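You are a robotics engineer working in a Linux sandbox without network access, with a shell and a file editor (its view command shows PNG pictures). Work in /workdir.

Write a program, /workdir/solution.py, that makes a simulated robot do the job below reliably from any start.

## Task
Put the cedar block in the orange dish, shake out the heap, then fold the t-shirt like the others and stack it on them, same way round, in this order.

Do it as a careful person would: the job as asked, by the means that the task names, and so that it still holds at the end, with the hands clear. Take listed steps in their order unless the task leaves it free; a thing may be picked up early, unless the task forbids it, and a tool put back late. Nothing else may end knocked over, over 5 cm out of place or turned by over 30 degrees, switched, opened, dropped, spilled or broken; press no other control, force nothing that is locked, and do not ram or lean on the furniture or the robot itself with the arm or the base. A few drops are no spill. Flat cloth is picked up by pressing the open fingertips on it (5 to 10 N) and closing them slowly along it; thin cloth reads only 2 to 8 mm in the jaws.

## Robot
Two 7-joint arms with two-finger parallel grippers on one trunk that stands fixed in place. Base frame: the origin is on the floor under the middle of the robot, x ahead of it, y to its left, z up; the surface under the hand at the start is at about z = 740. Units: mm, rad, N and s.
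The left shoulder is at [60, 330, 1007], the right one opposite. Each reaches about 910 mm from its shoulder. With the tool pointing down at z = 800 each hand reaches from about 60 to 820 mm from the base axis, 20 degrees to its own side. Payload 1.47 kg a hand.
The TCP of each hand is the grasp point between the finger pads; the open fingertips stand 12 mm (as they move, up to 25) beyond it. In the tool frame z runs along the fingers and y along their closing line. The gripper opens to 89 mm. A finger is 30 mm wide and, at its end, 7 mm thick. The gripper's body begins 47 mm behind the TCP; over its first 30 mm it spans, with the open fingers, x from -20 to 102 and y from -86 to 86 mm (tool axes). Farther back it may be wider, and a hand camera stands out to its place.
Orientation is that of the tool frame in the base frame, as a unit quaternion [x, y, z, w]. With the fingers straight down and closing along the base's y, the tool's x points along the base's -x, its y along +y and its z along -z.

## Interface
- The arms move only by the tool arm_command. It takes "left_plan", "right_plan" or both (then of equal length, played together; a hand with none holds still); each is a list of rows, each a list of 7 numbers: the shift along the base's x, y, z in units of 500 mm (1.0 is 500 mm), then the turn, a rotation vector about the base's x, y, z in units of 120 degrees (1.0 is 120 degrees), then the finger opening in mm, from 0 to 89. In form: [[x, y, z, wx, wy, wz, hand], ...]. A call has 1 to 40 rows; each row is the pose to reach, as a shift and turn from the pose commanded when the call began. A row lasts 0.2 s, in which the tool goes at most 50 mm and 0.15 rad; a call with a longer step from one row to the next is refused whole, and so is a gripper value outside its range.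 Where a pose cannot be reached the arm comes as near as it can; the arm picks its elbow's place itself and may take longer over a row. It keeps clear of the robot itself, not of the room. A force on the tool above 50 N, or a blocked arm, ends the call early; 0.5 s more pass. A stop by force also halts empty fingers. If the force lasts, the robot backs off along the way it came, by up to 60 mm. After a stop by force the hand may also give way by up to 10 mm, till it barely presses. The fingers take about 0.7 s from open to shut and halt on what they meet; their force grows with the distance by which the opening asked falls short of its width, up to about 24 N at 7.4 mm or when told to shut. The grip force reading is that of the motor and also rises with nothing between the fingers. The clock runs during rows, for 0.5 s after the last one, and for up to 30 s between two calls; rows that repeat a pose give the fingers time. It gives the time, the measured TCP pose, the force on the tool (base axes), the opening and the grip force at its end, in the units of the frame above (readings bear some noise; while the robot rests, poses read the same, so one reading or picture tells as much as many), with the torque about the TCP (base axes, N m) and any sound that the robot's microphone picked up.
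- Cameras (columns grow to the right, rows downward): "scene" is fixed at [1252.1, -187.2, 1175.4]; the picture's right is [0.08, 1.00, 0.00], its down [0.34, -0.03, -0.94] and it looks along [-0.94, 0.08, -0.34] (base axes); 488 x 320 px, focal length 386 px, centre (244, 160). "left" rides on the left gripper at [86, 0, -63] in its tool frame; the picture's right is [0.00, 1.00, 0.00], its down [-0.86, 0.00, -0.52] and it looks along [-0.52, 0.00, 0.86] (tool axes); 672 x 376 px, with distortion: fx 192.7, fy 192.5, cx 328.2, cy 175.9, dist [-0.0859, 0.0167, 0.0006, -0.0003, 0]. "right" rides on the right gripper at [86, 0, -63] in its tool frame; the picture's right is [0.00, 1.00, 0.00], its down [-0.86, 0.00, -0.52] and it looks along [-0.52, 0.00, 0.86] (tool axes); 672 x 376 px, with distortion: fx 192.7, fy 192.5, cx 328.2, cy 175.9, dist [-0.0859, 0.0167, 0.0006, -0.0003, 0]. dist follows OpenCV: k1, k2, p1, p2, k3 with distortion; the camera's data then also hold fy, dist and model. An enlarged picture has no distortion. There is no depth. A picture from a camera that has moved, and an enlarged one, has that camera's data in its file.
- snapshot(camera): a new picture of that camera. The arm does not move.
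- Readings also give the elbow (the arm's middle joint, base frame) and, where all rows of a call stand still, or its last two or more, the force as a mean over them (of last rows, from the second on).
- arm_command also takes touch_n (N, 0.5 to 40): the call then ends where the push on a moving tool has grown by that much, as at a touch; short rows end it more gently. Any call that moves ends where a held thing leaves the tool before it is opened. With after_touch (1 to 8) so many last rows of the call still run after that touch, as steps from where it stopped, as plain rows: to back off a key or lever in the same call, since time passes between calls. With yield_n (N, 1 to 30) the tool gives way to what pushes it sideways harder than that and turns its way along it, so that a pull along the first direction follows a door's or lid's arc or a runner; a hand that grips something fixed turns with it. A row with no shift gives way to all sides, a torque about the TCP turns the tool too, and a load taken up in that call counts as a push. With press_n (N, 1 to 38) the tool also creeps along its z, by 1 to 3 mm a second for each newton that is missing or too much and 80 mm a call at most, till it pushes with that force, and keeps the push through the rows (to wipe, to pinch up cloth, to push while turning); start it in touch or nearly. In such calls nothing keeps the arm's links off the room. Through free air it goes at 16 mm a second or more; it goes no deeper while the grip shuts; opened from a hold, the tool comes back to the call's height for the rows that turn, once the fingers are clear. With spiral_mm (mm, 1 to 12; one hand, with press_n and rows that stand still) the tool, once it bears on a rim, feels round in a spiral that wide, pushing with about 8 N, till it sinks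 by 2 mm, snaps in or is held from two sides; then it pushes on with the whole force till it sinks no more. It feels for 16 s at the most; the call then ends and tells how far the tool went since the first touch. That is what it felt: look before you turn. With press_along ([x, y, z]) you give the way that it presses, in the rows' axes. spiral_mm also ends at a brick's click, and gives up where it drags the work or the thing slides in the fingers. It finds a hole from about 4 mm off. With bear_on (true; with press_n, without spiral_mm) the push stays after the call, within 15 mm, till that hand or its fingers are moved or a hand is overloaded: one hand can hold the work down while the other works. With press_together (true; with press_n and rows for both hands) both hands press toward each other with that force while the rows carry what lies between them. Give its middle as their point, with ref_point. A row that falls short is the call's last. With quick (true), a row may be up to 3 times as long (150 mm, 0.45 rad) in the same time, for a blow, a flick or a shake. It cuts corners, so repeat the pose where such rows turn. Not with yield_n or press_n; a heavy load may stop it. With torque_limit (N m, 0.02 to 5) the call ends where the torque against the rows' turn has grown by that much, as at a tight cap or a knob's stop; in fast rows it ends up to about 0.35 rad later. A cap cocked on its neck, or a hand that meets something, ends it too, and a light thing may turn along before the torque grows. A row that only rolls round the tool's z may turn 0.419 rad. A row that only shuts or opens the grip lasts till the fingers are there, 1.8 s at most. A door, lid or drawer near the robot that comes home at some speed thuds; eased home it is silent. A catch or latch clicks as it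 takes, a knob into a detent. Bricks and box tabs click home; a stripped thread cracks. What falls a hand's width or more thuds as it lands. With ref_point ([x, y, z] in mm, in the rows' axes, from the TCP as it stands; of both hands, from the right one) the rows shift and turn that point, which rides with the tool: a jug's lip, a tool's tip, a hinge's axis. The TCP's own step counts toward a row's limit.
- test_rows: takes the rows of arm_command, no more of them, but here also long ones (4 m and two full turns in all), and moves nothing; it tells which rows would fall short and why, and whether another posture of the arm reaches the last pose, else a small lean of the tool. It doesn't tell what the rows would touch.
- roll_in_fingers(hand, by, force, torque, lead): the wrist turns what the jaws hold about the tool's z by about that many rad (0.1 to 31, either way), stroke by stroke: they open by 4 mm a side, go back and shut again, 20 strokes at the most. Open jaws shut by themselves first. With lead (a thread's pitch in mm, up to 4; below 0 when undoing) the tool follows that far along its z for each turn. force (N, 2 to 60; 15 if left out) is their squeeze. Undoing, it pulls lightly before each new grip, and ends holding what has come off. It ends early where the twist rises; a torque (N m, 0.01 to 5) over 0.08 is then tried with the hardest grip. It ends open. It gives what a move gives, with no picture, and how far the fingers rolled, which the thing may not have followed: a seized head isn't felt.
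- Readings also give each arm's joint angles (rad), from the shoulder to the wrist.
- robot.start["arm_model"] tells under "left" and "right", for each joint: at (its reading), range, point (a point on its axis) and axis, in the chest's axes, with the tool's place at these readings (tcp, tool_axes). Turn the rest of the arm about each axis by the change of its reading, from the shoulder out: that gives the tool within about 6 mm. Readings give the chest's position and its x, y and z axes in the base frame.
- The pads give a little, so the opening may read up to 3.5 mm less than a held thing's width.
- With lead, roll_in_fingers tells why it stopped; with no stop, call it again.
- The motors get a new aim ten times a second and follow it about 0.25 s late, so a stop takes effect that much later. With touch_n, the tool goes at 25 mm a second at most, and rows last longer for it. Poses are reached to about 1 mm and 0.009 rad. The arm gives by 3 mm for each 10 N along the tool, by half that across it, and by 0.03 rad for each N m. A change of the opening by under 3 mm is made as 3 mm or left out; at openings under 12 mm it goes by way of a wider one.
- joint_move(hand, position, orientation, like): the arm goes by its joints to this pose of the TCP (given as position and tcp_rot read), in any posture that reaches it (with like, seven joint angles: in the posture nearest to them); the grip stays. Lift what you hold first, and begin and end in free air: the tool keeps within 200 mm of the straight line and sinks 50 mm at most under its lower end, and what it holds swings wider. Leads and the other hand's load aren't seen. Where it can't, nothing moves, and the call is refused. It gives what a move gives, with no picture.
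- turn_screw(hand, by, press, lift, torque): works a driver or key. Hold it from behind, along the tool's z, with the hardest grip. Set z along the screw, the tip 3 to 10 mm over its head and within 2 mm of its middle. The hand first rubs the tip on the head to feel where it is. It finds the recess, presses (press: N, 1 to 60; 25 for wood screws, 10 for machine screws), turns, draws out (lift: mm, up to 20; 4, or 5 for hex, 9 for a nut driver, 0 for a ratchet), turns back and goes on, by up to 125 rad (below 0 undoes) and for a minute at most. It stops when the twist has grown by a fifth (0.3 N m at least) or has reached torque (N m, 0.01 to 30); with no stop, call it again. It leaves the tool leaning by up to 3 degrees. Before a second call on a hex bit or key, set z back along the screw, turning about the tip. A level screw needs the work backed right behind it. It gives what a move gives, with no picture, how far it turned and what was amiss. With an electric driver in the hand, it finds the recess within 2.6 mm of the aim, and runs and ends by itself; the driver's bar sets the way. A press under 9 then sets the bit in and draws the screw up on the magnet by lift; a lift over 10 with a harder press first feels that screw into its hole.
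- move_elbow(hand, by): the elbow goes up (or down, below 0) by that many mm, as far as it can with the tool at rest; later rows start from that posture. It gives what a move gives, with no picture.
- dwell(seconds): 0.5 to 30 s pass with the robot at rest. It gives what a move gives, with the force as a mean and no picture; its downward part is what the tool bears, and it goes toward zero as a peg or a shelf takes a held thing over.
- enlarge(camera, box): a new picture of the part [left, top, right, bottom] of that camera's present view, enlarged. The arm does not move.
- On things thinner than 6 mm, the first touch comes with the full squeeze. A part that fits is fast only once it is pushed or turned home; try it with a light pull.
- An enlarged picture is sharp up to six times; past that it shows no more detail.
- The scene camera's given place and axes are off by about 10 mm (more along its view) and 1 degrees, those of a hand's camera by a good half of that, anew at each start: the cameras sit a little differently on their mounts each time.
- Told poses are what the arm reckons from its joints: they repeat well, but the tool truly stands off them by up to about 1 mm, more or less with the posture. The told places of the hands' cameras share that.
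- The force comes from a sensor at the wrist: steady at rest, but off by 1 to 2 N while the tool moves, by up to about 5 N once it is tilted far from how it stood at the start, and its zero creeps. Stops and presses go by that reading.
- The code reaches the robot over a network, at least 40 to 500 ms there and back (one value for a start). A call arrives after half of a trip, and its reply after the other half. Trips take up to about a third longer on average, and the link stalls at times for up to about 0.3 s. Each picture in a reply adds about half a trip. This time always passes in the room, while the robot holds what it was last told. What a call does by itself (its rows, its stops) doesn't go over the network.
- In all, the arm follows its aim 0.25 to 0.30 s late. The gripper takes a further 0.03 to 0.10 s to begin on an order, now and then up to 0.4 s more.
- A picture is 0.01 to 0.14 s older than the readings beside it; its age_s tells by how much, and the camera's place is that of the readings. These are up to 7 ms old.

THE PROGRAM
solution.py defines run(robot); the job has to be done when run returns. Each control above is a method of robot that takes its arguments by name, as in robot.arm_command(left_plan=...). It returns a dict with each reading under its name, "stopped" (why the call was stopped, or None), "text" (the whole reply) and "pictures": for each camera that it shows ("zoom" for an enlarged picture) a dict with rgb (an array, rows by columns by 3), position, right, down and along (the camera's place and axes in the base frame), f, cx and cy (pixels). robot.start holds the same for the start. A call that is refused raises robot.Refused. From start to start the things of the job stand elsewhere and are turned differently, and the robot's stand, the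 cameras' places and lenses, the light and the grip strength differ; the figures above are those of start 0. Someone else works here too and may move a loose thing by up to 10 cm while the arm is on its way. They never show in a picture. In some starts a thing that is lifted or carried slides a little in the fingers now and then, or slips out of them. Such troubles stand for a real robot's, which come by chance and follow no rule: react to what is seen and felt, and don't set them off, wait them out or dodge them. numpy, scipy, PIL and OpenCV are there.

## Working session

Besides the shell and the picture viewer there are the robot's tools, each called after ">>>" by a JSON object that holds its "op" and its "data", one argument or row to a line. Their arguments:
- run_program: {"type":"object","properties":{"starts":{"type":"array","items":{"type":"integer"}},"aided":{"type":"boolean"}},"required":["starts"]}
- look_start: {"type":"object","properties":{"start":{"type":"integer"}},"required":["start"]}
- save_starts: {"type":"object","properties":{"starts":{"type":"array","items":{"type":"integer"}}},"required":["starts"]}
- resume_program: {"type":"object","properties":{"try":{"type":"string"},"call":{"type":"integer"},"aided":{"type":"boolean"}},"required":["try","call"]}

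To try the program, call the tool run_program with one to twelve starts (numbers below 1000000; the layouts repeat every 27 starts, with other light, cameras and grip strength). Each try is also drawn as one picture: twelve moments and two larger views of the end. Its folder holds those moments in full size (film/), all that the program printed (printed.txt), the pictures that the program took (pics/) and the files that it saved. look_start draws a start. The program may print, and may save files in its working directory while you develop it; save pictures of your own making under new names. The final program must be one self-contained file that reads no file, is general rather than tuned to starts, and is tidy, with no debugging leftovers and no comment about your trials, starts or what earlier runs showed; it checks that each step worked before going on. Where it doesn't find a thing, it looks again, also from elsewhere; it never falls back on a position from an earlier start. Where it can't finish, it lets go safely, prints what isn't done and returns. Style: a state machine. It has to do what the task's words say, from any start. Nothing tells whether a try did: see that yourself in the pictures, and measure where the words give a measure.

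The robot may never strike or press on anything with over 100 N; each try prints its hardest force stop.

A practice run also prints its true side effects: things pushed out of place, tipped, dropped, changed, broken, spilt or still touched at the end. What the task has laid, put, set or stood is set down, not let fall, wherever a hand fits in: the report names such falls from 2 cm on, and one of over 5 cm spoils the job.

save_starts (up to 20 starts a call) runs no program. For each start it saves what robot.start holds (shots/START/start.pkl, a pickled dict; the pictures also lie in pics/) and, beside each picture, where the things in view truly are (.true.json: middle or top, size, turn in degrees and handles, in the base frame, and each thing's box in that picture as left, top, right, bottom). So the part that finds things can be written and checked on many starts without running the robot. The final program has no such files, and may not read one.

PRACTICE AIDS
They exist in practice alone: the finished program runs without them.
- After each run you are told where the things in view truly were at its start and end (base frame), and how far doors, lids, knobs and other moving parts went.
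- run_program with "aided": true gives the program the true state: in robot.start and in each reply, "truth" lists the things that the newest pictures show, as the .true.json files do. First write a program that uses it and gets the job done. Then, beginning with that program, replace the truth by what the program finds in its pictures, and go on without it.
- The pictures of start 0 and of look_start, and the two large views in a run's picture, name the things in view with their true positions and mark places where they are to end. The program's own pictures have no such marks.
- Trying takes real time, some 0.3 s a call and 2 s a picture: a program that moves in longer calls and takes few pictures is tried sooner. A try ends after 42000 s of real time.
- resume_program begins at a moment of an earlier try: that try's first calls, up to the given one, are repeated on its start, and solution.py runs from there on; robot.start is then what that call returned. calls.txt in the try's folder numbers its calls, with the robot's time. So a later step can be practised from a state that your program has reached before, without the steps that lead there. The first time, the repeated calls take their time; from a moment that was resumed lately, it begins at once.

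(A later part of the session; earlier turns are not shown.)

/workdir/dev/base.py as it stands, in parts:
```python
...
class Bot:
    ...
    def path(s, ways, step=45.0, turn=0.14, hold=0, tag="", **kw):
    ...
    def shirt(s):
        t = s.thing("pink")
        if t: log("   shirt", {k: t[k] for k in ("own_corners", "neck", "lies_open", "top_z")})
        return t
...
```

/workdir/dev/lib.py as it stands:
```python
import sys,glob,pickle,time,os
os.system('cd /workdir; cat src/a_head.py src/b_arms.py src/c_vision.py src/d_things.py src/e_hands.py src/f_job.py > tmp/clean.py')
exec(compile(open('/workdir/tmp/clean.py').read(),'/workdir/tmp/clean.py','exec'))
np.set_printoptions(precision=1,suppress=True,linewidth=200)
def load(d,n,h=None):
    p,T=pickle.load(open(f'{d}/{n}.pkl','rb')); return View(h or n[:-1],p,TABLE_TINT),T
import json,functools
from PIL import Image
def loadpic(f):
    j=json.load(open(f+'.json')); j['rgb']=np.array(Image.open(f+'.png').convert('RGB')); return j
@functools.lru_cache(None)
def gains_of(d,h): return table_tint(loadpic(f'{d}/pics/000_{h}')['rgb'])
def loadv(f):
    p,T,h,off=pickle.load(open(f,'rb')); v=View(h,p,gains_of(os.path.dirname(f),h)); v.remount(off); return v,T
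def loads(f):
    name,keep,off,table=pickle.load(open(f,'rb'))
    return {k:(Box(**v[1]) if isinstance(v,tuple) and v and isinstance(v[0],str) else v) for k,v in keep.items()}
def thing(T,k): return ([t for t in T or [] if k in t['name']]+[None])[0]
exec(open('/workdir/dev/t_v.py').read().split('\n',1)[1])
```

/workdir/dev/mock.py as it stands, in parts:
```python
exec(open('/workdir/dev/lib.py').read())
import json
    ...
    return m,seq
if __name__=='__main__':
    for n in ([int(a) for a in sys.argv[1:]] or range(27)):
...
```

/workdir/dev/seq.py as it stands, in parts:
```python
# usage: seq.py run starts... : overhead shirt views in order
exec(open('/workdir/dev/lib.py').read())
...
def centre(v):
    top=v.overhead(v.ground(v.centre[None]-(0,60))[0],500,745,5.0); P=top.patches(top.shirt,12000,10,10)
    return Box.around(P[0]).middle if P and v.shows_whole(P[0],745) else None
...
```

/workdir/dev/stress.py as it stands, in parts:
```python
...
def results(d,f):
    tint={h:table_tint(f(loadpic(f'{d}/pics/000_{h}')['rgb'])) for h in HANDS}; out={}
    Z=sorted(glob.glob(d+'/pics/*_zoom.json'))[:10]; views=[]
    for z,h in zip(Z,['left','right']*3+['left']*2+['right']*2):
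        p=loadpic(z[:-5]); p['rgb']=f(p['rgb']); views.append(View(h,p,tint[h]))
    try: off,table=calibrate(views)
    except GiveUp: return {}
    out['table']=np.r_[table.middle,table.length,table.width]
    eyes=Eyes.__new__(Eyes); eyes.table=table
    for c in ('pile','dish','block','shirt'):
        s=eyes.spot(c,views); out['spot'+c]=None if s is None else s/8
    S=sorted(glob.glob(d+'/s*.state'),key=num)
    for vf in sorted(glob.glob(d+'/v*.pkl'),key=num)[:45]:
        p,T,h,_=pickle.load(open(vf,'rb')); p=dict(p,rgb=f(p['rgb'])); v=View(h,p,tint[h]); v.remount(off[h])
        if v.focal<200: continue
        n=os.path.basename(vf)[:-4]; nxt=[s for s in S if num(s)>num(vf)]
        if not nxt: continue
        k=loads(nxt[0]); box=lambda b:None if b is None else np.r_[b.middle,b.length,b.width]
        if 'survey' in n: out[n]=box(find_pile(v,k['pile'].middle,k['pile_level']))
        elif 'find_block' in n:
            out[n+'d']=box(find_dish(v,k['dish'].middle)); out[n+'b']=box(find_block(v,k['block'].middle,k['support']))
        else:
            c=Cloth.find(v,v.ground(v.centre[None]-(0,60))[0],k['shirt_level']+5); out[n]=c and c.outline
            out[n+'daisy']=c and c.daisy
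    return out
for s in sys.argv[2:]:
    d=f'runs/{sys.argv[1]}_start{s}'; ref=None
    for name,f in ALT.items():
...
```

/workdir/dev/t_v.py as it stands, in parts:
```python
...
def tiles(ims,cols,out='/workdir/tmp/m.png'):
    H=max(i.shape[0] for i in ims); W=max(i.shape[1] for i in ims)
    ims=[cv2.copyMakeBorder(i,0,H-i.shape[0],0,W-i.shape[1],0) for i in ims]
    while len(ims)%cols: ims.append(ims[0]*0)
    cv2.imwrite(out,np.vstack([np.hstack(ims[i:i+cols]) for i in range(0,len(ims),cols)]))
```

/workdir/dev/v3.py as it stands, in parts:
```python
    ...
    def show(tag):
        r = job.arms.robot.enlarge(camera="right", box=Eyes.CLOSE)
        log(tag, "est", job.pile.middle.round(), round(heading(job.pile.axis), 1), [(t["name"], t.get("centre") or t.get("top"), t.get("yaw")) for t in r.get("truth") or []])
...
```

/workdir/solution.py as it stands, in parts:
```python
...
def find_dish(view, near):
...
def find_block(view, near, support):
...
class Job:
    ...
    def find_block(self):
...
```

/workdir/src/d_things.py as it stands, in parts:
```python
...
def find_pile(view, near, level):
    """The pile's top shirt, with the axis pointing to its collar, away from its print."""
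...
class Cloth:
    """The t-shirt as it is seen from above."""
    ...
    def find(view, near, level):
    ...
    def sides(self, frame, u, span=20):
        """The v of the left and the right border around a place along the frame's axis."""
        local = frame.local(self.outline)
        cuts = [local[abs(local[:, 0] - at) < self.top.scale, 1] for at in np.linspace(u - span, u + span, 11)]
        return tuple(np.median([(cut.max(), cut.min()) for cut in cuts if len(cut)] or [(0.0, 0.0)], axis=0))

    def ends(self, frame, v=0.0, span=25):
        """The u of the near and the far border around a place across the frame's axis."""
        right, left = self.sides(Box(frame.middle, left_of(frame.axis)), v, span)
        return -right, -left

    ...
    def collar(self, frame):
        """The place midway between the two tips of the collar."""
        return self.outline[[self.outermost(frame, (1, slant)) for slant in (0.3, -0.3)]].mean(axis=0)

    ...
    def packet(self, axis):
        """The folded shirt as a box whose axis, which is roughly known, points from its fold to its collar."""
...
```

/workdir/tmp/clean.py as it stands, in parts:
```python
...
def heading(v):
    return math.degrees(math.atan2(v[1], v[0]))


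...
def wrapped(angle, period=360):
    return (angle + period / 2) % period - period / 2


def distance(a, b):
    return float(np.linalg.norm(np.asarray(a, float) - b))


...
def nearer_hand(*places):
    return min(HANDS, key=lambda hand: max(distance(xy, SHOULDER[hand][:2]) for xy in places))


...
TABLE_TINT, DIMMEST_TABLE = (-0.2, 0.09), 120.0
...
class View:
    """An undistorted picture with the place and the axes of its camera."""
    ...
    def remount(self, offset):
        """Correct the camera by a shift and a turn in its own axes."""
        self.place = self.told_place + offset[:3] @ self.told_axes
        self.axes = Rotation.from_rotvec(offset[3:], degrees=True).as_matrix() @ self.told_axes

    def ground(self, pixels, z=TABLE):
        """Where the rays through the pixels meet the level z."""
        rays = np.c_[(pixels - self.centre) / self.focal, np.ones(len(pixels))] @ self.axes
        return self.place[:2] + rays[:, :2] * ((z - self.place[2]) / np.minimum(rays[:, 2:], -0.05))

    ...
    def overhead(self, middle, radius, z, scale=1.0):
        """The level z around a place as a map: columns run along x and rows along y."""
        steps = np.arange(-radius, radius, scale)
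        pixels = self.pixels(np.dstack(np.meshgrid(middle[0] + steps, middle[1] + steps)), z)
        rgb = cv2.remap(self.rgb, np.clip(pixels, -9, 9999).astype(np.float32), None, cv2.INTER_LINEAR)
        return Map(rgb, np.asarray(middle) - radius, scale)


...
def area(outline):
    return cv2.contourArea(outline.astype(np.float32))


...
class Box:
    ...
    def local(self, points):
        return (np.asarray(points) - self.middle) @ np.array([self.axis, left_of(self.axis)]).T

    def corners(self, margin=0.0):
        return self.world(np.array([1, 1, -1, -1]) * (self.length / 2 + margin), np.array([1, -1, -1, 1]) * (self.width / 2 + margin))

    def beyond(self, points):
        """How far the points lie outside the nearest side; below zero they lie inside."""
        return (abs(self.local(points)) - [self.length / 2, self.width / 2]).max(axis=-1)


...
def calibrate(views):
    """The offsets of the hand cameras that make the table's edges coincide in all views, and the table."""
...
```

>>> {"op": "run_program", "data": {
  "starts": [182,183,184,185,186,187,188,189,190,191,192,193]
}}

```text
start 182: the program ran to its end; ended at 328 s after 174 calls; force stops 0; side effects: none; picture: runs/035_start182/film.png
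truly, at the start (base frame, mm): cedar block middle [471.0, -371.0, 796.0], turned -179.0 degrees; orange dish top [665.0, -330.0, 743.0], turned -90.0 degrees; pink daisy t-shirt middle [637.0, 335.0, 772.0], its own corners (two of the hem, then the upper outer ends) [[641.0, 256.0, 741.0], [633.0, 328.0, 741.0], [736.0, 384.0, 741.0], [560.0, 280.0, 741.0]], the middle of its top edge [660.0, 419.0, 745.0], 21% lying open; folded teal t-shirt middle [469.0, -370.0, 776.0], turned -87.0 degrees; folded yellow t-shirt middle [469.0, -366.0, 755.0], turned -90.0 degrees; shirt tray middle [467.0, -367.0, 744.0], turned -89.0 degrees; orange dish middle [665.0, -330.0, 748.0], turned -90.0 degrees
truly, at the end (base frame, mm): cedar block middle [663.0, -334.0, 754.0], turned 90.0 degrees; orange dish top [665.0, -330.0, 743.0], turned -90.0 degrees; pink daisy t-shirt middle [454.0, -373.0, 800.0], its own corners (two of the hem, then the upper outer ends) [[546.0, -343.0, 791.0], [543.0, -420.0, 796.0], [472.0, -372.0, 797.0], [444.0, -318.0, 798.0]], the middle of its top edge [575.0, -374.0, 788.0], 29% lying open; folded teal t-shirt middle [470.0, -372.0, 776.0], turned -85.0 degrees
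Done.

start 183: the program ran to its end; ended at 1010 s after 459 calls; force stops 0; side effects: none; picture: runs/035_start183/film.png
truly, at the start (base frame, mm): cedar block middle [438.0, -454.0, 796.0], turned 178.0 degrees; orange dish top [659.0, -447.0, 743.0], turned -104.0 degrees; pink daisy t-shirt middle [691.0, 184.0, 772.0], its own corners (two of the hem, then the upper outer ends) [[711.0, 107.0, 741.0], [689.0, 176.0, 741.0], [778.0, 252.0, 741.0], [627.0, 115.0, 741.0]], the middle of its top edge [697.0, 270.0, 745.0], 21% lying open; orange dish middle [659.0, -447.0, 748.0], turned -104.0 degrees; folded teal t-shirt middle [436.0, -453.0, 776.0], turned -91.0 degrees; folded yellow t-shirt middle [435.0, -451.0, 755.0], turned -94.0 degrees; shirt tray middle [434.0, -449.0, 744.0], turned -92.0 degrees
truly, at the end (base frame, mm): cedar block middle [659.0, -451.0, 754.0], turned -104.0 degrees; orange dish top [659.0, -447.0, 743.0], turned -104.0 degrees; pink daisy t-shirt middle [431.0, -478.0, 803.0], its own corners (two of the hem, then the upper outer ends) [[512.0, -466.0, 795.0], [513.0, -526.0, 794.0], [436.0, -456.0, 799.0], [454.0, -516.0, 809.0]], the middle of its top edge [537.0, -490.0, 788.0], 26% lying open; folded teal t-shirt middle [430.0, -469.0, 776.0], turned -91.0 degrees; folded yellow t-shirt middle [429.0, -464.0, 755.0], turned -93.0 degrees; shirt tray middle [430.0, -452.0, 744.0], turned -90.0 degrees
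Done.

start 184: the program ran to its end; ended at 443 s after 185 calls; force stops 0; side effects: none; picture: runs/035_start184/film.png
truly, at the start (base frame, mm): cedar block middle [336.0, -17.0, 796.0], turned 179.0 degrees; orange dish top [554.0, 0.0, 743.0], turned -81.0 degrees; pink daisy t-shirt middle [617.0, 714.0, 772.0], its own corners (two of the hem, then the upper outer ends) [[618.0, 635.0, 741.0], [613.0, 708.0, 741.0], [718.0, 758.0, 741.0], [537.0, 663.0, 741.0]], the middle of its top edge [644.0, 797.0, 745.0], 21% lying open; folded teal t-shirt middle [335.0, -16.0, 776.0], turned -90.0 degrees; folded yellow t-shirt middle [333.0, -13.0, 755.0], turned -92.0 degrees; shirt tray middle [332.0, -13.0, 744.0], turned -91.0 degrees; orange dish middle [554.0, 0.0, 748.0], turned -81.0 degrees
truly, at the end (base frame, mm): cedar block middle [556.0, -2.0, 754.0], turned -81.0 degrees; orange dish top [554.0, 0.0, 743.0], turned -81.0 degrees; pink daisy t-shirt middle [309.0, -20.0, 802.0], its own corners (two of the hem, then the upper outer ends) [[401.0, 11.0, 788.0], [397.0, -54.0, 792.0], [312.0, 8.0, 796.0], [334.0, -58.0, 809.0]], the middle of its top edge [419.0, 2.0, 791.0], 25% lying open
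Done.

start 185: the program ran to its end; ended at 401 s after 191 calls; force stops 0; side effects: none; picture: runs/035_start185/film.png
truly, at the start (base frame, mm): cedar block middle [400.0, -453.0, 796.0], turned -177.0 degrees; orange dish top [623.0, -439.0, 743.0], turned -90.0 degrees; pink daisy t-shirt middle [623.0, 222.0, 772.0], its own corners (two of the hem, then the upper outer ends) [[628.0, 143.0, 741.0], [619.0, 215.0, 741.0], [721.0, 272.0, 741.0], [546.0, 166.0, 741.0]], the middle of its top edge [645.0, 306.0, 745.0], 21% lying open; folded teal t-shirt middle [399.0, -452.0, 776.0], turned -86.0 degrees; folded yellow t-shirt middle [399.0, -446.0, 755.0], turned -89.0 degrees; shirt tray middle [396.0, -449.0, 744.0], turned -87.0 degrees
truly, at the end (base frame, mm): cedar block middle [625.0, -442.0, 754.0], turned 89.0 degrees; orange dish top [623.0, -439.0, 743.0], turned -90.0 degrees; pink daisy t-shirt middle [393.0, -461.0, 803.0], its own corners (two of the hem, then the upper outer ends) [[471.0, -412.0, 793.0], [470.0, -485.0, 791.0], [415.0, -422.0, 799.0], [418.0, -501.0, 808.0]], the middle of its top edge [505.0, -435.0, 788.0], 26% lying open; folded teal t-shirt middle [403.0, -453.0, 776.0], turned -81.0 degrees; folded yellow t-shirt middle [403.0, -445.0, 755.0], turned -84.0 degrees; shirt tray middle [400.0, -450.0, 744.0], turned -83.0 degrees
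Done.

start 186: the program ran to its end; ended at 392 s after 193 calls; force stops 0; side effects: none; picture: runs/035_start186/film.png
truly, at the start (base frame, mm): cedar block middle [442.0, -739.0, 796.0], turned 176.0 degrees; orange dish top [664.0, -684.0, 743.0], turned -83.0 degrees; pink daisy t-shirt middle [713.0, -45.0, 772.0], its own corners (two of the hem, then the upper outer ends) [[705.0, -124.0, 741.0], [709.0, -51.0, 741.0], [818.0, -12.0, 741.0], [629.0, -87.0, 741.0]], the middle of its top edge [749.0, 34.0, 745.0], 21% lying open; folded teal t-shirt middle [441.0, -738.0, 776.0], turned -93.0 degrees; folded yellow t-shirt middle [439.0, -737.0, 755.0], turned -95.0 degrees; shirt tray middle [438.0, -735.0, 744.0], turned -94.0 degrees
truly, at the end (base frame, mm): cedar block middle [663.0, -683.0, 754.0], turned 97.0 degrees; orange dish top [664.0, -684.0, 743.0], turned -83.0 degrees; pink daisy t-shirt middle [418.0, -736.0, 802.0], its own corners (two of the hem, then the upper outer ends) [[507.0, -711.0, 793.0], [488.0, -772.0, 797.0], [425.0, -701.0, 800.0], [447.0, -779.0, 818.0]], the middle of its top edge [528.0, -724.0, 788.0], 25% lying open; folded teal t-shirt middle [437.0, -738.0, 776.0], turned -88.0 degrees
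Done.

start 187: the program ran to its end; ended at 279 s after 148 calls; force stops 0; side effects: none; picture: runs/035_start187/film.png
truly, at the start (base frame, mm): cedar block middle [347.0, -354.0, 796.0], turned 178.0 degrees; orange dish top [558.0, -420.0, 743.0], turned -81.0 degrees; pink daisy t-shirt middle [649.0, 265.0, 772.0], its own corners (two of the hem, then the upper outer ends) [[661.0, 186.0, 741.0], [646.0, 258.0, 741.0], [742.0, 324.0, 741.0], [577.0, 203.0, 741.0]], the middle of its top edge [663.0, 350.0, 745.0], 20% lying open; folded teal t-shirt middle [346.0, -353.0, 776.0], turned -91.0 degrees; folded yellow t-shirt middle [344.0, -351.0, 755.0], turned -94.0 degrees; shirt tray middle [343.0, -350.0, 744.0], turned -92.0 degrees
truly, at the end (base frame, mm): cedar block middle [559.0, -419.0, 754.0], turned 99.0 degrees; orange dish top [558.0, -420.0, 743.0], turned -81.0 degrees; pink daisy t-shirt middle [338.0, -350.0, 801.0], its own corners (two of the hem, then the upper outer ends) [[452.0, -278.0, 791.0], [433.0, -401.0, 803.0], [353.0, -327.0, 791.0], [366.0, -384.0, 807.0]], the middle of its top edge [447.0, -352.0, 793.0], 28% lying open; folded teal t-shirt middle [346.0, -353.0, 776.0], turned -91.0 degrees; folded yellow t-shirt middle [344.0, -351.0, 755.0], turned -94.0 degrees
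Done.

start 188: the program ran to its end; ended at 323 s after 156 calls; force stops 0; side effects: none; picture: runs/035_start188/film.png
truly, at the start (base frame, mm): cedar block middle [501.0, -239.0, 796.0], turned -170.0 degrees; orange dish top [722.0, -259.0, 743.0], turned -96.0 degrees; pink daisy t-shirt middle [757.0, 393.0, 772.0], its own corners (two of the hem, then the upper outer ends) [[755.0, 314.0, 741.0], [753.0, 387.0, 741.0], [859.0, 435.0, 741.0], [676.0, 345.0, 741.0]], the middle of its top edge [786.0, 475.0, 745.0], 21% lying open; folded teal t-shirt middle [499.0, -238.0, 776.0], turned -79.0 degrees; folded yellow t-shirt middle [499.0, -229.0, 755.0], turned -81.0 degrees; shirt tray middle [496.0, -236.0, 744.0], turned -80.0 degrees; orange dish middle [722.0, -259.0, 748.0], turned -96.0 degrees
truly, at the end (base frame, mm): cedar block middle [723.0, -263.0, 754.0], turned -96.0 degrees; orange dish top [722.0, -259.0, 743.0], turned -96.0 degrees; pink daisy t-shirt middle [482.0, -244.0, 800.0], its own corners (two of the hem, then the upper outer ends) [[566.0, -216.0, 795.0], [556.0, -305.0, 796.0], [520.0, -209.0, 799.0], [522.0, -268.0, 810.0]], the middle of its top edge [597.0, -205.0, 788.0], 30% lying open
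Done.

start 189: the program ran to its end; ended at 689 s after 309 calls; force stops 0; side effects: none; picture: runs/035_start189/film.png
truly, at the start (base frame, mm): cedar block middle [355.0, -492.0, 796.0], turned 170.0 degrees; orange dish top [574.0, -469.0, 743.0], turned -89.0 degrees; pink daisy t-shirt middle [627.0, 205.0, 772.0], its own corners (two of the hem, then the upper outer ends) [[632.0, 125.0, 741.0], [623.0, 198.0, 741.0], [725.0, 255.0, 741.0], [551.0, 149.0, 741.0]], the middle of its top edge [648.0, 289.0, 745.0], 21% lying open; folded teal t-shirt middle [354.0, -491.0, 776.0], turned -98.0 degrees; folded yellow t-shirt middle [352.0, -493.0, 755.0], turned -101.0 degrees; shirt tray middle [351.0, -487.0, 744.0], turned -100.0 degrees
truly, at the end (base frame, mm): cedar block middle [578.0, -465.0, 754.0], turned 91.0 degrees; orange dish top [574.0, -469.0, 743.0], turned -89.0 degrees; pink daisy t-shirt middle [334.0, -486.0, 800.0], its own corners (two of the hem, then the upper outer ends) [[416.0, -461.0, 798.0], [423.0, -538.0, 795.0], [327.0, -449.0, 802.0], [366.0, -505.0, 798.0]], the middle of its top edge [455.0, -493.0, 788.0], 28% lying open; folded teal t-shirt middle [351.0, -487.0, 776.0], turned -92.0 degrees; folded yellow t-shirt middle [349.0, -486.0, 755.0], turned -95.0 degrees; shirt tray middle [348.0, -484.0, 744.0], turned -93.0 degrees
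Done.

start 190: the program ran to its end; ended at 324 s after 160 calls; force stops 0; side effects: none; picture: runs/035_start190/film.png
truly, at the start (base frame, mm): cedar block middle [405.0, -337.0, 796.0], turned -169.0 degrees; orange dish top [618.0, -353.0, 743.0], turned -91.0 degrees; pink daisy t-shirt middle [612.0, 294.0, 772.0], its own corners (two of the hem, then the upper outer ends) [[618.0, 215.0, 741.0], [608.0, 288.0, 741.0], [709.0, 346.0, 741.0], [536.0, 238.0, 741.0]], the middle of its top edge [632.0, 379.0, 745.0], 21% lying open; folded teal t-shirt middle [404.0, -336.0, 776.0], turned -78.0 degrees; folded yellow t-shirt middle [403.0, -327.0, 755.0], turned -81.0 degrees; shirt tray middle [400.0, -334.0, 744.0], turned -79.0 degrees
truly, at the end (base frame, mm): cedar block middle [617.0, -354.0, 754.0], turned 89.0 degrees; orange dish top [618.0, -353.0, 743.0], turned -91.0 degrees; pink daisy t-shirt middle [400.0, -335.0, 801.0], its own corners (two of the hem, then the upper outer ends) [[495.0, -280.0, 794.0], [494.0, -351.0, 799.0], [417.0, -291.0, 796.0], [411.0, -382.0, 812.0]], the middle of its top edge [505.0, -308.0, 788.0], 26% lying open; folded teal t-shirt middle [404.0, -336.0, 776.0], turned -78.0 degrees
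Done.

start 191: the program ran to its end; ended at 378 s after 176 calls; force stops 0; side effects: none; picture: runs/035_start191/film.png
truly, at the start (base frame, mm): cedar block middle [469.0, -331.0, 796.0], turned -178.0 degrees; orange dish top [672.0, -352.0, 743.0], turned -83.0 degrees; pink daisy t-shirt middle [742.0, 318.0, 772.0], its own corners (two of the hem, then the upper outer ends) [[762.0, 241.0, 741.0], [740.0, 311.0, 741.0], [830.0, 385.0, 741.0], [677.0, 250.0, 741.0]], the middle of its top edge [749.0, 404.0, 745.0], 21% lying open; folded teal t-shirt middle [467.0, -330.0, 776.0], turned -87.0 degrees; folded yellow t-shirt middle [467.0, -325.0, 755.0], turned -90.0 degrees; shirt tray middle [465.0, -327.0, 744.0], turned -88.0 degrees; orange dish middle [672.0, -352.0, 748.0], turned -83.0 degrees
truly, at the end (base frame, mm): cedar block middle [675.0, -351.0, 754.0], turned 97.0 degrees; orange dish top [672.0, -352.0, 743.0], turned -83.0 degrees; pink daisy t-shirt middle [461.0, -332.0, 802.0], its own corners (two of the hem, then the upper outer ends) [[580.0, -289.0, 787.0], [552.0, -368.0, 804.0], [475.0, -306.0, 800.0], [485.0, -376.0, 805.0]], the middle of its top edge [574.0, -320.0, 792.0], 27% lying open
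Done.

start 192: the program ran to its end; ended at 332 s after 152 calls; force stops 0; side effects: none; picture: runs/035_start192/film.png
truly, at the start (base frame, mm): cedar block middle [334.0, -359.0, 796.0], turned 180.0 degrees; orange dish top [564.0, -398.0, 743.0], turned -105.0 degrees; pink daisy t-shirt middle [531.0, 282.0, 772.0], its own corners (two of the hem, then the upper outer ends) [[540.0, 203.0, 741.0], [527.0, 275.0, 741.0], [626.0, 338.0, 741.0], [457.0, 223.0, 741.0]], the middle of its top edge [548.0, 367.0, 745.0], 20% lying open; folded teal t-shirt middle [333.0, -358.0, 776.0], turned -89.0 degrees; folded yellow t-shirt middle [332.0, -355.0, 755.0], turned -91.0 degrees; shirt tray middle [330.0, -355.0, 744.0], turned -90.0 degrees; orange dish middle [564.0, -398.0, 748.0], turned -105.0 degrees
truly, at the end (base frame, mm): cedar block middle [564.0, -401.0, 754.0], turned -105.0 degrees; orange dish top [564.0, -398.0, 743.0], turned -105.0 degrees; pink daisy t-shirt middle [323.0, -365.0, 801.0], its own corners (two of the hem, then the upper outer ends) [[421.0, -318.0, 795.0], [388.0, -436.0, 791.0], [375.0, -353.0, 792.0], [360.0, -402.0, 814.0]], the middle of its top edge [445.0, -356.0, 788.0], 30% lying open; folded teal t-shirt middle [333.0, -358.0, 776.0], turned -89.0 degrees; folded yellow t-shirt middle [331.0, -355.0, 755.0], turned -91.0 degrees
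Done.

start 193: the program ran to its end; ended at 384 s after 180 calls; force stops 0; side effects: none; picture: runs/035_start193/film.png
truly, at the start (base frame, mm): cedar block middle [500.0, -335.0, 796.0], turned 178.0 degrees; orange dish top [710.0, -321.0, 743.0], turned -90.0 degrees; pink daisy t-shirt middle [784.0, 302.0, 772.0], its own corners (two of the hem, then the upper outer ends) [[807.0, 226.0, 741.0], [782.0, 295.0, 741.0], [869.0, 374.0, 741.0], [722.0, 231.0, 741.0]], the middle of its top edge [787.0, 389.0, 745.0], 20% lying open; folded teal t-shirt middle [499.0, -334.0, 776.0], turned -91.0 degrees; folded yellow t-shirt middle [497.0, -332.0, 755.0], turned -94.0 degrees; shirt tray middle [496.0, -331.0, 744.0], turned -92.0 degrees; orange dish middle [710.0, -321.0, 748.0], turned -90.0 degrees
truly, at the end (base frame, mm): cedar block middle [711.0, -326.0, 754.0], turned -90.0 degrees; orange dish top [710.0, -321.0, 743.0], turned -90.0 degrees; pink daisy t-shirt middle [480.0, -338.0, 802.0], its own corners (two of the hem, then the upper outer ends) [[568.0, -314.0, 792.0], [541.0, -401.0, 793.0], [489.0, -313.0, 808.0], [518.0, -363.0, 805.0]], the middle of its top edge [607.0, -338.0, 788.0], 29% lying open
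Done.
```

```bash
cd /workdir; md5sum solution.py; cat runs/035_start182/pics/006_zoom.json; echo; ls runs/035_start182 runs/035_start182/film; ls runs/035_start182/pics | grep zoom.png | tr '\n' ' '; tail -5 runs/035_start182/calls.txt; cat dev/t_v.py
```

```text
198babab82286bc3ac3d8ed02c4b1788  solution.py
{"position": [559.8, 329.0, 1261.8], "right": [-0.0068, -1.0, -0.0053], "down": [-0.9564, 0.005, 0.2922], "along": [-0.2921, 0.0071, -0.9564], "f": 175.4, "cx": 329.3, "cy": 175.6, "age_s": 0.035}
runs/035_start182:
calls.txt
film
film.png
pics
printed.txt
solution.py

runs/035_start182/film:
00_0s.png
01_18s.png
02_42s.png
03_59s.png
04_77s.png
05_95s.png
06_122s.png
07_151s.png
08_179s.png
09_219s.png
10_275s.png
11_328s.png
006_zoom.png 007_zoom.png 009_zoom.png 010_zoom.png 013_zoom.png 014_zoom.png 017_zoom.png 020_zoom.png 025_zoom.png 027_zoom.png 030_zoom.png 032_zoom.png 034_zoom.png 047_zoom.png 049_zoom.png 051_zoom.png 055_zoom.png 073_zoom.png 089_zoom.png 101_zoom.png 111_zoom.png 123_zoom.png 134_zoom.png 143_zoom.png 155_zoom.png 158_zoom.png 168_zoom.png 172_zoom.png 183_zoom.png 185_zoom.png 197_zoom.png 208_zoom.png 170 320.8 s arm_command
171 323.2 s joint_move
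172 325.6 s arm_command
173 325.6 s enlarge
174 327.6 s arm_command
exec(open('/workdir/dev/t_cal.py').read().split("if __name__")[0])
def cal(d):
    L=[load(d,f'{h}{k}') for h in HANDS for k in range(5)]
    off,tab=calibrate([v for v,_ in L]); T={}
    for _,TT in L:
        for t in TT: T[t['name']]=t
    return off,tab,T,[v for v,_ in L]
def show(m,pts=(),lines=(),txt=None,k=1):
    im=np.ascontiguousarray(m.rgb[:,:,::-1]); im=cv2.resize(im,None,fx=k,fy=k,interpolation=cv2.INTER_CUBIC)
    px=lambda p:np.round((np.asarray(p)[...,:2]-m.origin)/m.scale*k).astype('i4')
    for l in lines: cv2.polylines(im,[px(l[0])],len(l)<3,l[1],1)
    for p in pts: cv2.circle(im,tuple(px(p[0]).tolist()),3,p[1],1)
    im=np.ascontiguousarray(im.transpose(1,0,2)[::-1,::-1])
    if txt: cv2.putText(im,txt,(3,14),0,0.5,(0,0,0),3); cv2.putText(im,txt,(3,14),0,0.5,(0,255,255),1)
    return im
def corners(b): return b.world(np.array([1,1,-1,-1])*b.length/2,np.array([1,-1,-1,1])*b.width/2)
def tiles(ims,cols,out='/workdir/tmp/m.png'):
    H=max(i.shape[0] for i in ims); W=max(i.shape[1] for i in ims)
    ims=[cv2.copyMakeBorder(i,0,H-i.shape[0],0,W-i.shape[1],0) for i in ims]
    while len(ims)%cols: ims.append(ims[0]*0)
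    cv2.imwrite(out,np.vstack([np.hstack(ims[i:i+cols]) for i in range(0,len(ims),cols)]))
```

```bash
cd /workdir; cat > dev/cl.py <<'EOF'
# cl.py run starts: measure tries of the clean build from the pictures that they took
exec(open('/workdir/dev/lib.py').read())
def views(d):
    Z=sorted(glob.glob(d+'/pics/*_zoom.json'),key=lambda f:int(os.path.basename(f).split('_')[0]))
    wide=[View(h,loadpic(z[:-5]),gains_of(d,h)) for z,h in zip(Z,['left','right']*3+['left']*2+['right']*2)]
    off,table=calibrate(wide)
    for z in Z[10:]:
        p=loadpic(z[:-5])
        if p['f']<200: continue
        v=View('left',p,TABLE_TINT); at=v.ground(v.centre[None]-(0,60))[0]; h=nearer_hand(at)
        v=View(h,p,gains_of(d,h)); v.remount(off[h]); yield os.path.basename(z).split('_')[0],v,at
if __name__=='__main__':
    # the teal shirt at the end, as the run's report gave it
    END={182:(470,-372,-85),183:(430,-469,-91),185:(403,-453,-81),186:(437,-738,-88),187:(346,-353,-91),189:(351,-487,-92),190:(404,-336,-78),192:(333,-358,-89),188:(499,-238,-79)}
    ims=[]
    for s in sys.argv[2:]:
        pile=None; stacks=[]; fresh=False
        for n,v,at in views(f'runs/{sys.argv[1]}_start{s}'):
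            p=find_pile(v,at,786)
            if p and distance(p.middle,at)<120: pile,fresh=p,True; continue
            c=pile and Cloth.find(v,at,798)
            if c and c.daisy is not None and area(c.outline)<55000 and abs(c.middle[0]-pile.middle[0])<50 and distance(c.middle,at)<120:
                if fresh and distance(c.middle,pile.middle)<60: stacks.append([n,v,c,pile,v,c]); fresh=False
                elif stacks: stacks[-1][4:]=v,c
        for n,v,c,pile,vl,cl in stacks:
            e=replace(pile,length=229,width=189); p=c.packet(e.axis); L=e.local(c.outline)
            edges=[L[:,0].max()-114.5,-114.5-c.ends(e,0,60)[0],c.sides(e,-10,70)[0]-94.5,-94.5-c.sides(e,-10,70)[1]]
            print(s,n,'size',round(p.length),round(p.width),'edges',np.round(edges).astype(int),'beyond',round(e.beyond(c.outline).max()),'out',round(p.beyond(c.outline).max()),'collar',round(p.local(c.collar(p))[1]),'turn',round(wrapped(heading(p.axis)-heading(e.axis))))
        pl=cl.packet(pile.axis); t=END.get(int(s))
        print('    last view: size',round(pl.length),round(pl.width),'out',round(pl.beyond(cl.outline).max()),'middle',pl.middle.round(),round(heading(pl.axis)),'true teal',t and (t[0],t[1],t[2]+90))
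        top=v.overhead(pile.middle,170,795,0.9)
        ims.append(show(top,lines=[(e.corners(),(0,255,0)),(e.corners(25),(0,255,255))],txt=f'{s} pic {n}'))
    tiles(ims,4)
EOF
python3 dev/cl.py 035 182 183 184 185 186 187 188 189 190 191 192 193
```

```text
182 197 size 232 207 edges [6 0 9 9] beyond 15 out 7 collar -9 turn -3
    last view: size 232 208 out 7 middle [ 470. -374.] 4 true teal (470, -372, 5)
183 197 size 236 212 edges [13 -7 -2 25] beyond 31 out 6 collar 22 turn 0
183 504 size 221 188 edges [  6 -16  -7   7] beyond 10 out 4 collar -8 turn -2
    last view: size 221 188 out 4 middle [ 441. -480.] -2 true teal (430, -469, -1)
184 215 size 228 179 edges [ -5  10   2 -12] beyond 14 out 3 collar 7 turn 6
    last view: size 227 178 out 2 middle [322. -22.] 9 true teal None
185 217 size 234 187 edges [10 -4 -5  3] beyond 10 out 3 collar 7 turn 0
    last view: size 234 187 out 4 middle [ 410. -459.] 10 true teal (403, -453, 9)
186 218 size 218 179 edges [-9 -1 -2 -8] beyond 3 out 7 collar 9 turn -1
    last view: size 217 179 out 6 middle [ 432. -735.] 2 true teal (437, -738, 2)
187 179 size 221 194 edges [ 0 -7  9 -4] beyond 12 out 7 collar 16 turn 1
    last view: size 221 194 out 7 middle [ 350. -346.] 1 true teal (346, -353, -1)
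188 189 size 239 201 edges [3 6 7 4] beyond 10 out 4 collar 15 turn -1
    last view: size 239 201 out 4 middle [ 498. -240.] 11 true teal (499, -238, 11)
189 345 size 232 180 edges [ 5  1 -3 -7] beyond 11 out 9 collar 1 turn -4
    last view: size 233 181 out 8 middle [ 355. -482.] -4 true teal (351, -487, -2)
190 193 size 224 183 edges [  8 -11  -3  -3] beyond 8 out 4 collar 7 turn -1
    last view: size 224 183 out 4 middle [ 410. -333.] 11 true teal (404, -336, 12)
191 213 size 222 196 edges [  7 -10   3   2] beyond 7 out 5 collar 14 turn -4
    last view: size 222 196 out 5 middle [ 476. -332.] 1 true teal None
192 185 size 241 204 edges [10  1  2 13] beyond 17 out 4 collar 12 turn -3
    last view: size 241 204 out 4 middle [ 338. -365.] -1 true teal (333, -358, 1)
193 204 size 240 194 edges [7 6 6 1] beyond 11 out 9 collar 9 turn -7
    last view: size 241 194 out 10 middle [ 499. -340.] -5 true teal None
```

View /workdir/tmp/m.png

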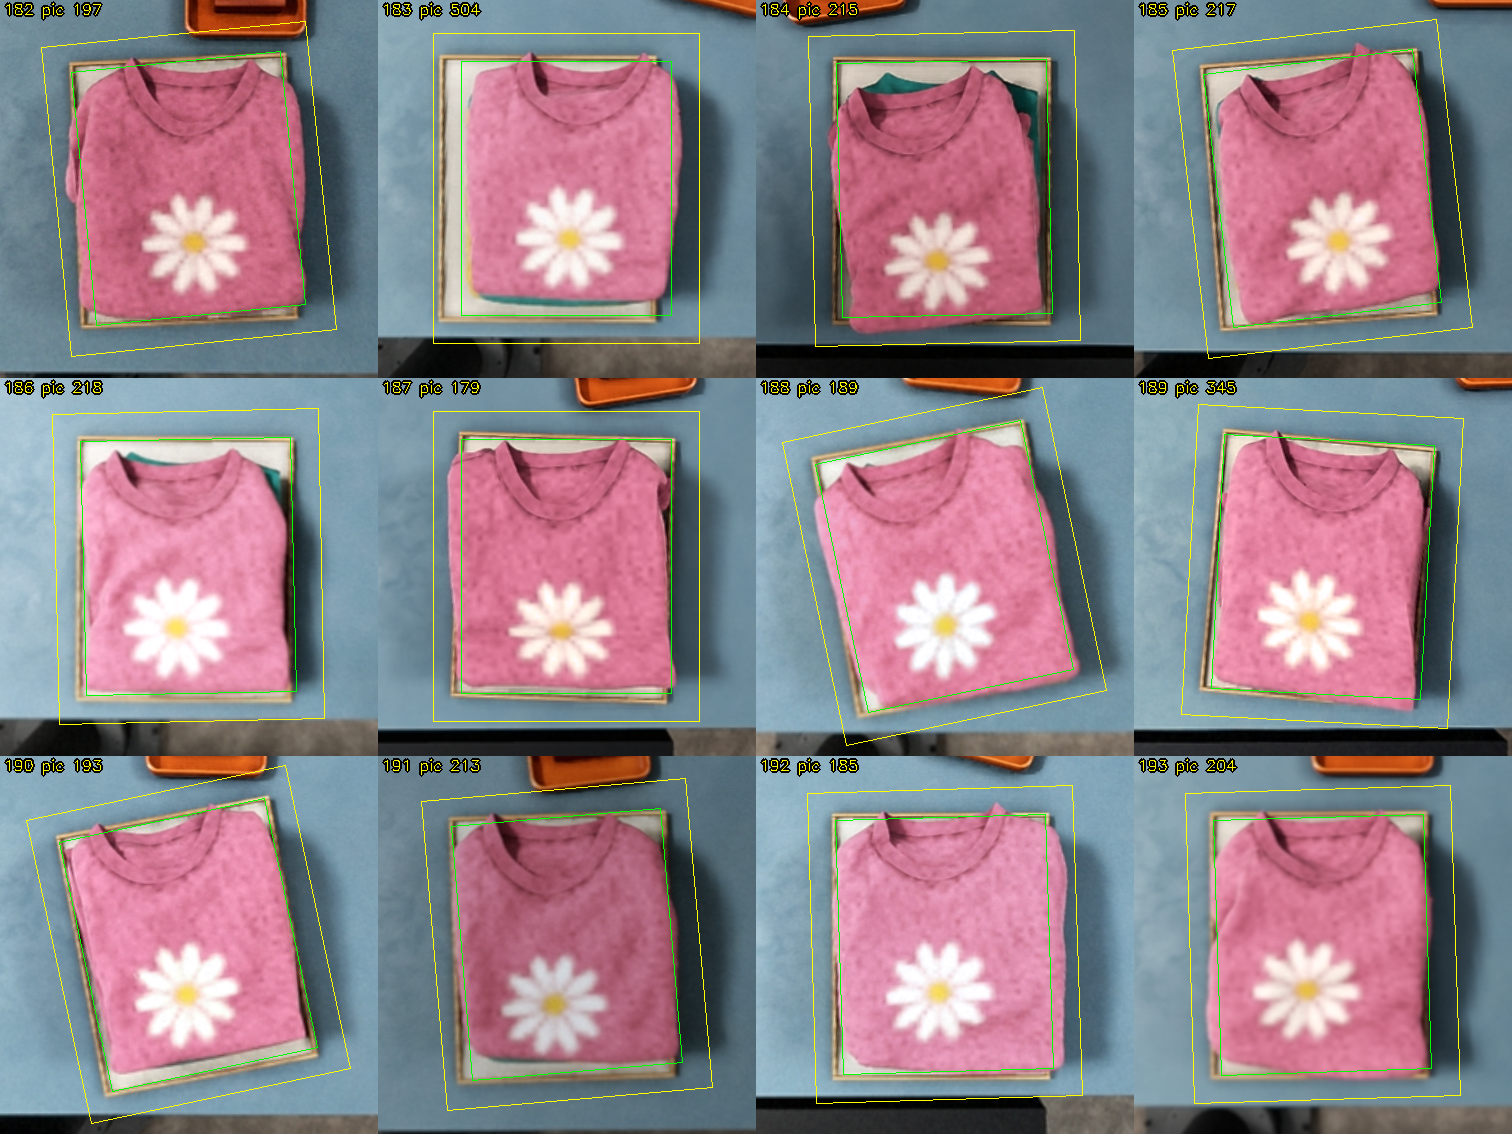

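```bash
cd /workdir; cat > dev/cl2.py <<'EOF'
exec(open('/workdir/dev/cl.py').read().split("if __name__")[0])
ims=[]
for s in range(182,194):
    V=list(views(f'runs/035_start{s}')); blocks=[]; shirt=[]
    for n,v,at in V:
        c=Cloth.find(v,at,745)
        if c and distance(c.middle,at)<220: shirt.append((n,v,c))
        elif not shirt:
            b=find_block(v,at,786); d=find_dish(v,at)
            if b and distance(b.middle,at)<45: blocks.append((n,b.middle.round().astype(int).tolist()))
    print(s,'views before the shirt:',[n for n,_,_ in V if int(n)<int(shirt[0][0])],blocks,'shirt views',len(shirt))
    if s in (183,189):
        row=[show(v.overhead(c.middle,330,745,3.9),txt=f'{s} {n}') for n,v,c in shirt]
        ims+=row+[np.zeros((10,10,3),'u1')]*(-len(row)%10)
tiles(ims,10)
EOF
python3 dev/cl2.py; cat runs/035_start*/printed.txt | sort | uniq -c; cmp solution.py runs/035_start183/solution.py && echo same file
```

```text
182 views before the shirt: ['030', '032', '034', '047', '049', '051'] [('030', [470, -371]), ('034', [469, -371]), ('047', [662, -333]), ('049', [662, -333])] shirt views 13
183 views before the shirt: ['030', '033', '035', '047', '049', '051'] [('030', [439, -456]), ('035', [438, -456]), ('047', [659, -452]), ('049', [659, -453])] shirt views 45
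184 views before the shirt: ['032', '036', '042', '054', '057', '060'] [('032', [335, -19]), ('042', [336, -19]), ('054', [554, -3]), ('057', [554, -3])] shirt views 14
185 views before the shirt: ['030', '033', '035', '047', '049', '051'] [('030', [401, -454]), ('035', [400, -454]), ('047', [625, -443]), ('049', [625, -442])] shirt views 15
186 views before the shirt: ['030', '032', '034', '046', '049', '051'] [('030', [443, -738]), ('034', [443, -738]), ('046', [663, -682]), ('049', [663, -682])] shirt views 16
187 views before the shirt: ['030', '032', '034', '046', '048', '051'] [('030', [350, -353]), ('034', [350, -353]), ('046', [562, -418]), ('048', [563, -418])] shirt views 11
188 views before the shirt: ['030', '033', '035', '047', '049', '051'] [('030', [501, -240]), ('035', [501, -240]), ('047', [723, -263]), ('049', [723, -262])] shirt views 12
189 views before the shirt: ['030', '033', '035', '047', '049', '051'] [('030', [359, -488]), ('035', [358, -489]), ('047', [581, -462]), ('049', [581, -461])] shirt views 29
190 views before the shirt: ['030', '033', '035', '047', '049', '051'] [('030', [404, -336]), ('035', [404, -336]), ('047', [617, -352]), ('049', [616, -353])] shirt views 12
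191 views before the shirt: ['031', '033', '035', '048', '050', '053'] [('031', [472, -331]), ('035', [472, -331]), ('048', [679, -350]), ('050', [679, -350])] shirt views 14
192 views before the shirt: ['030', '033', '035', '047', '050', '052'] [('030', [335, -361]), ('035', [335, -361]), ('047', [564, -401]), ('050', [565, -401])] shirt views 11
193 views before the shirt: ['030', '032', '034', '047', '049', '051'] [('030', [501, -337]), ('034', [501, -337]), ('047', [711, -327]), ('049', [711, -328])] shirt views 14
     12 Done.
same file
```

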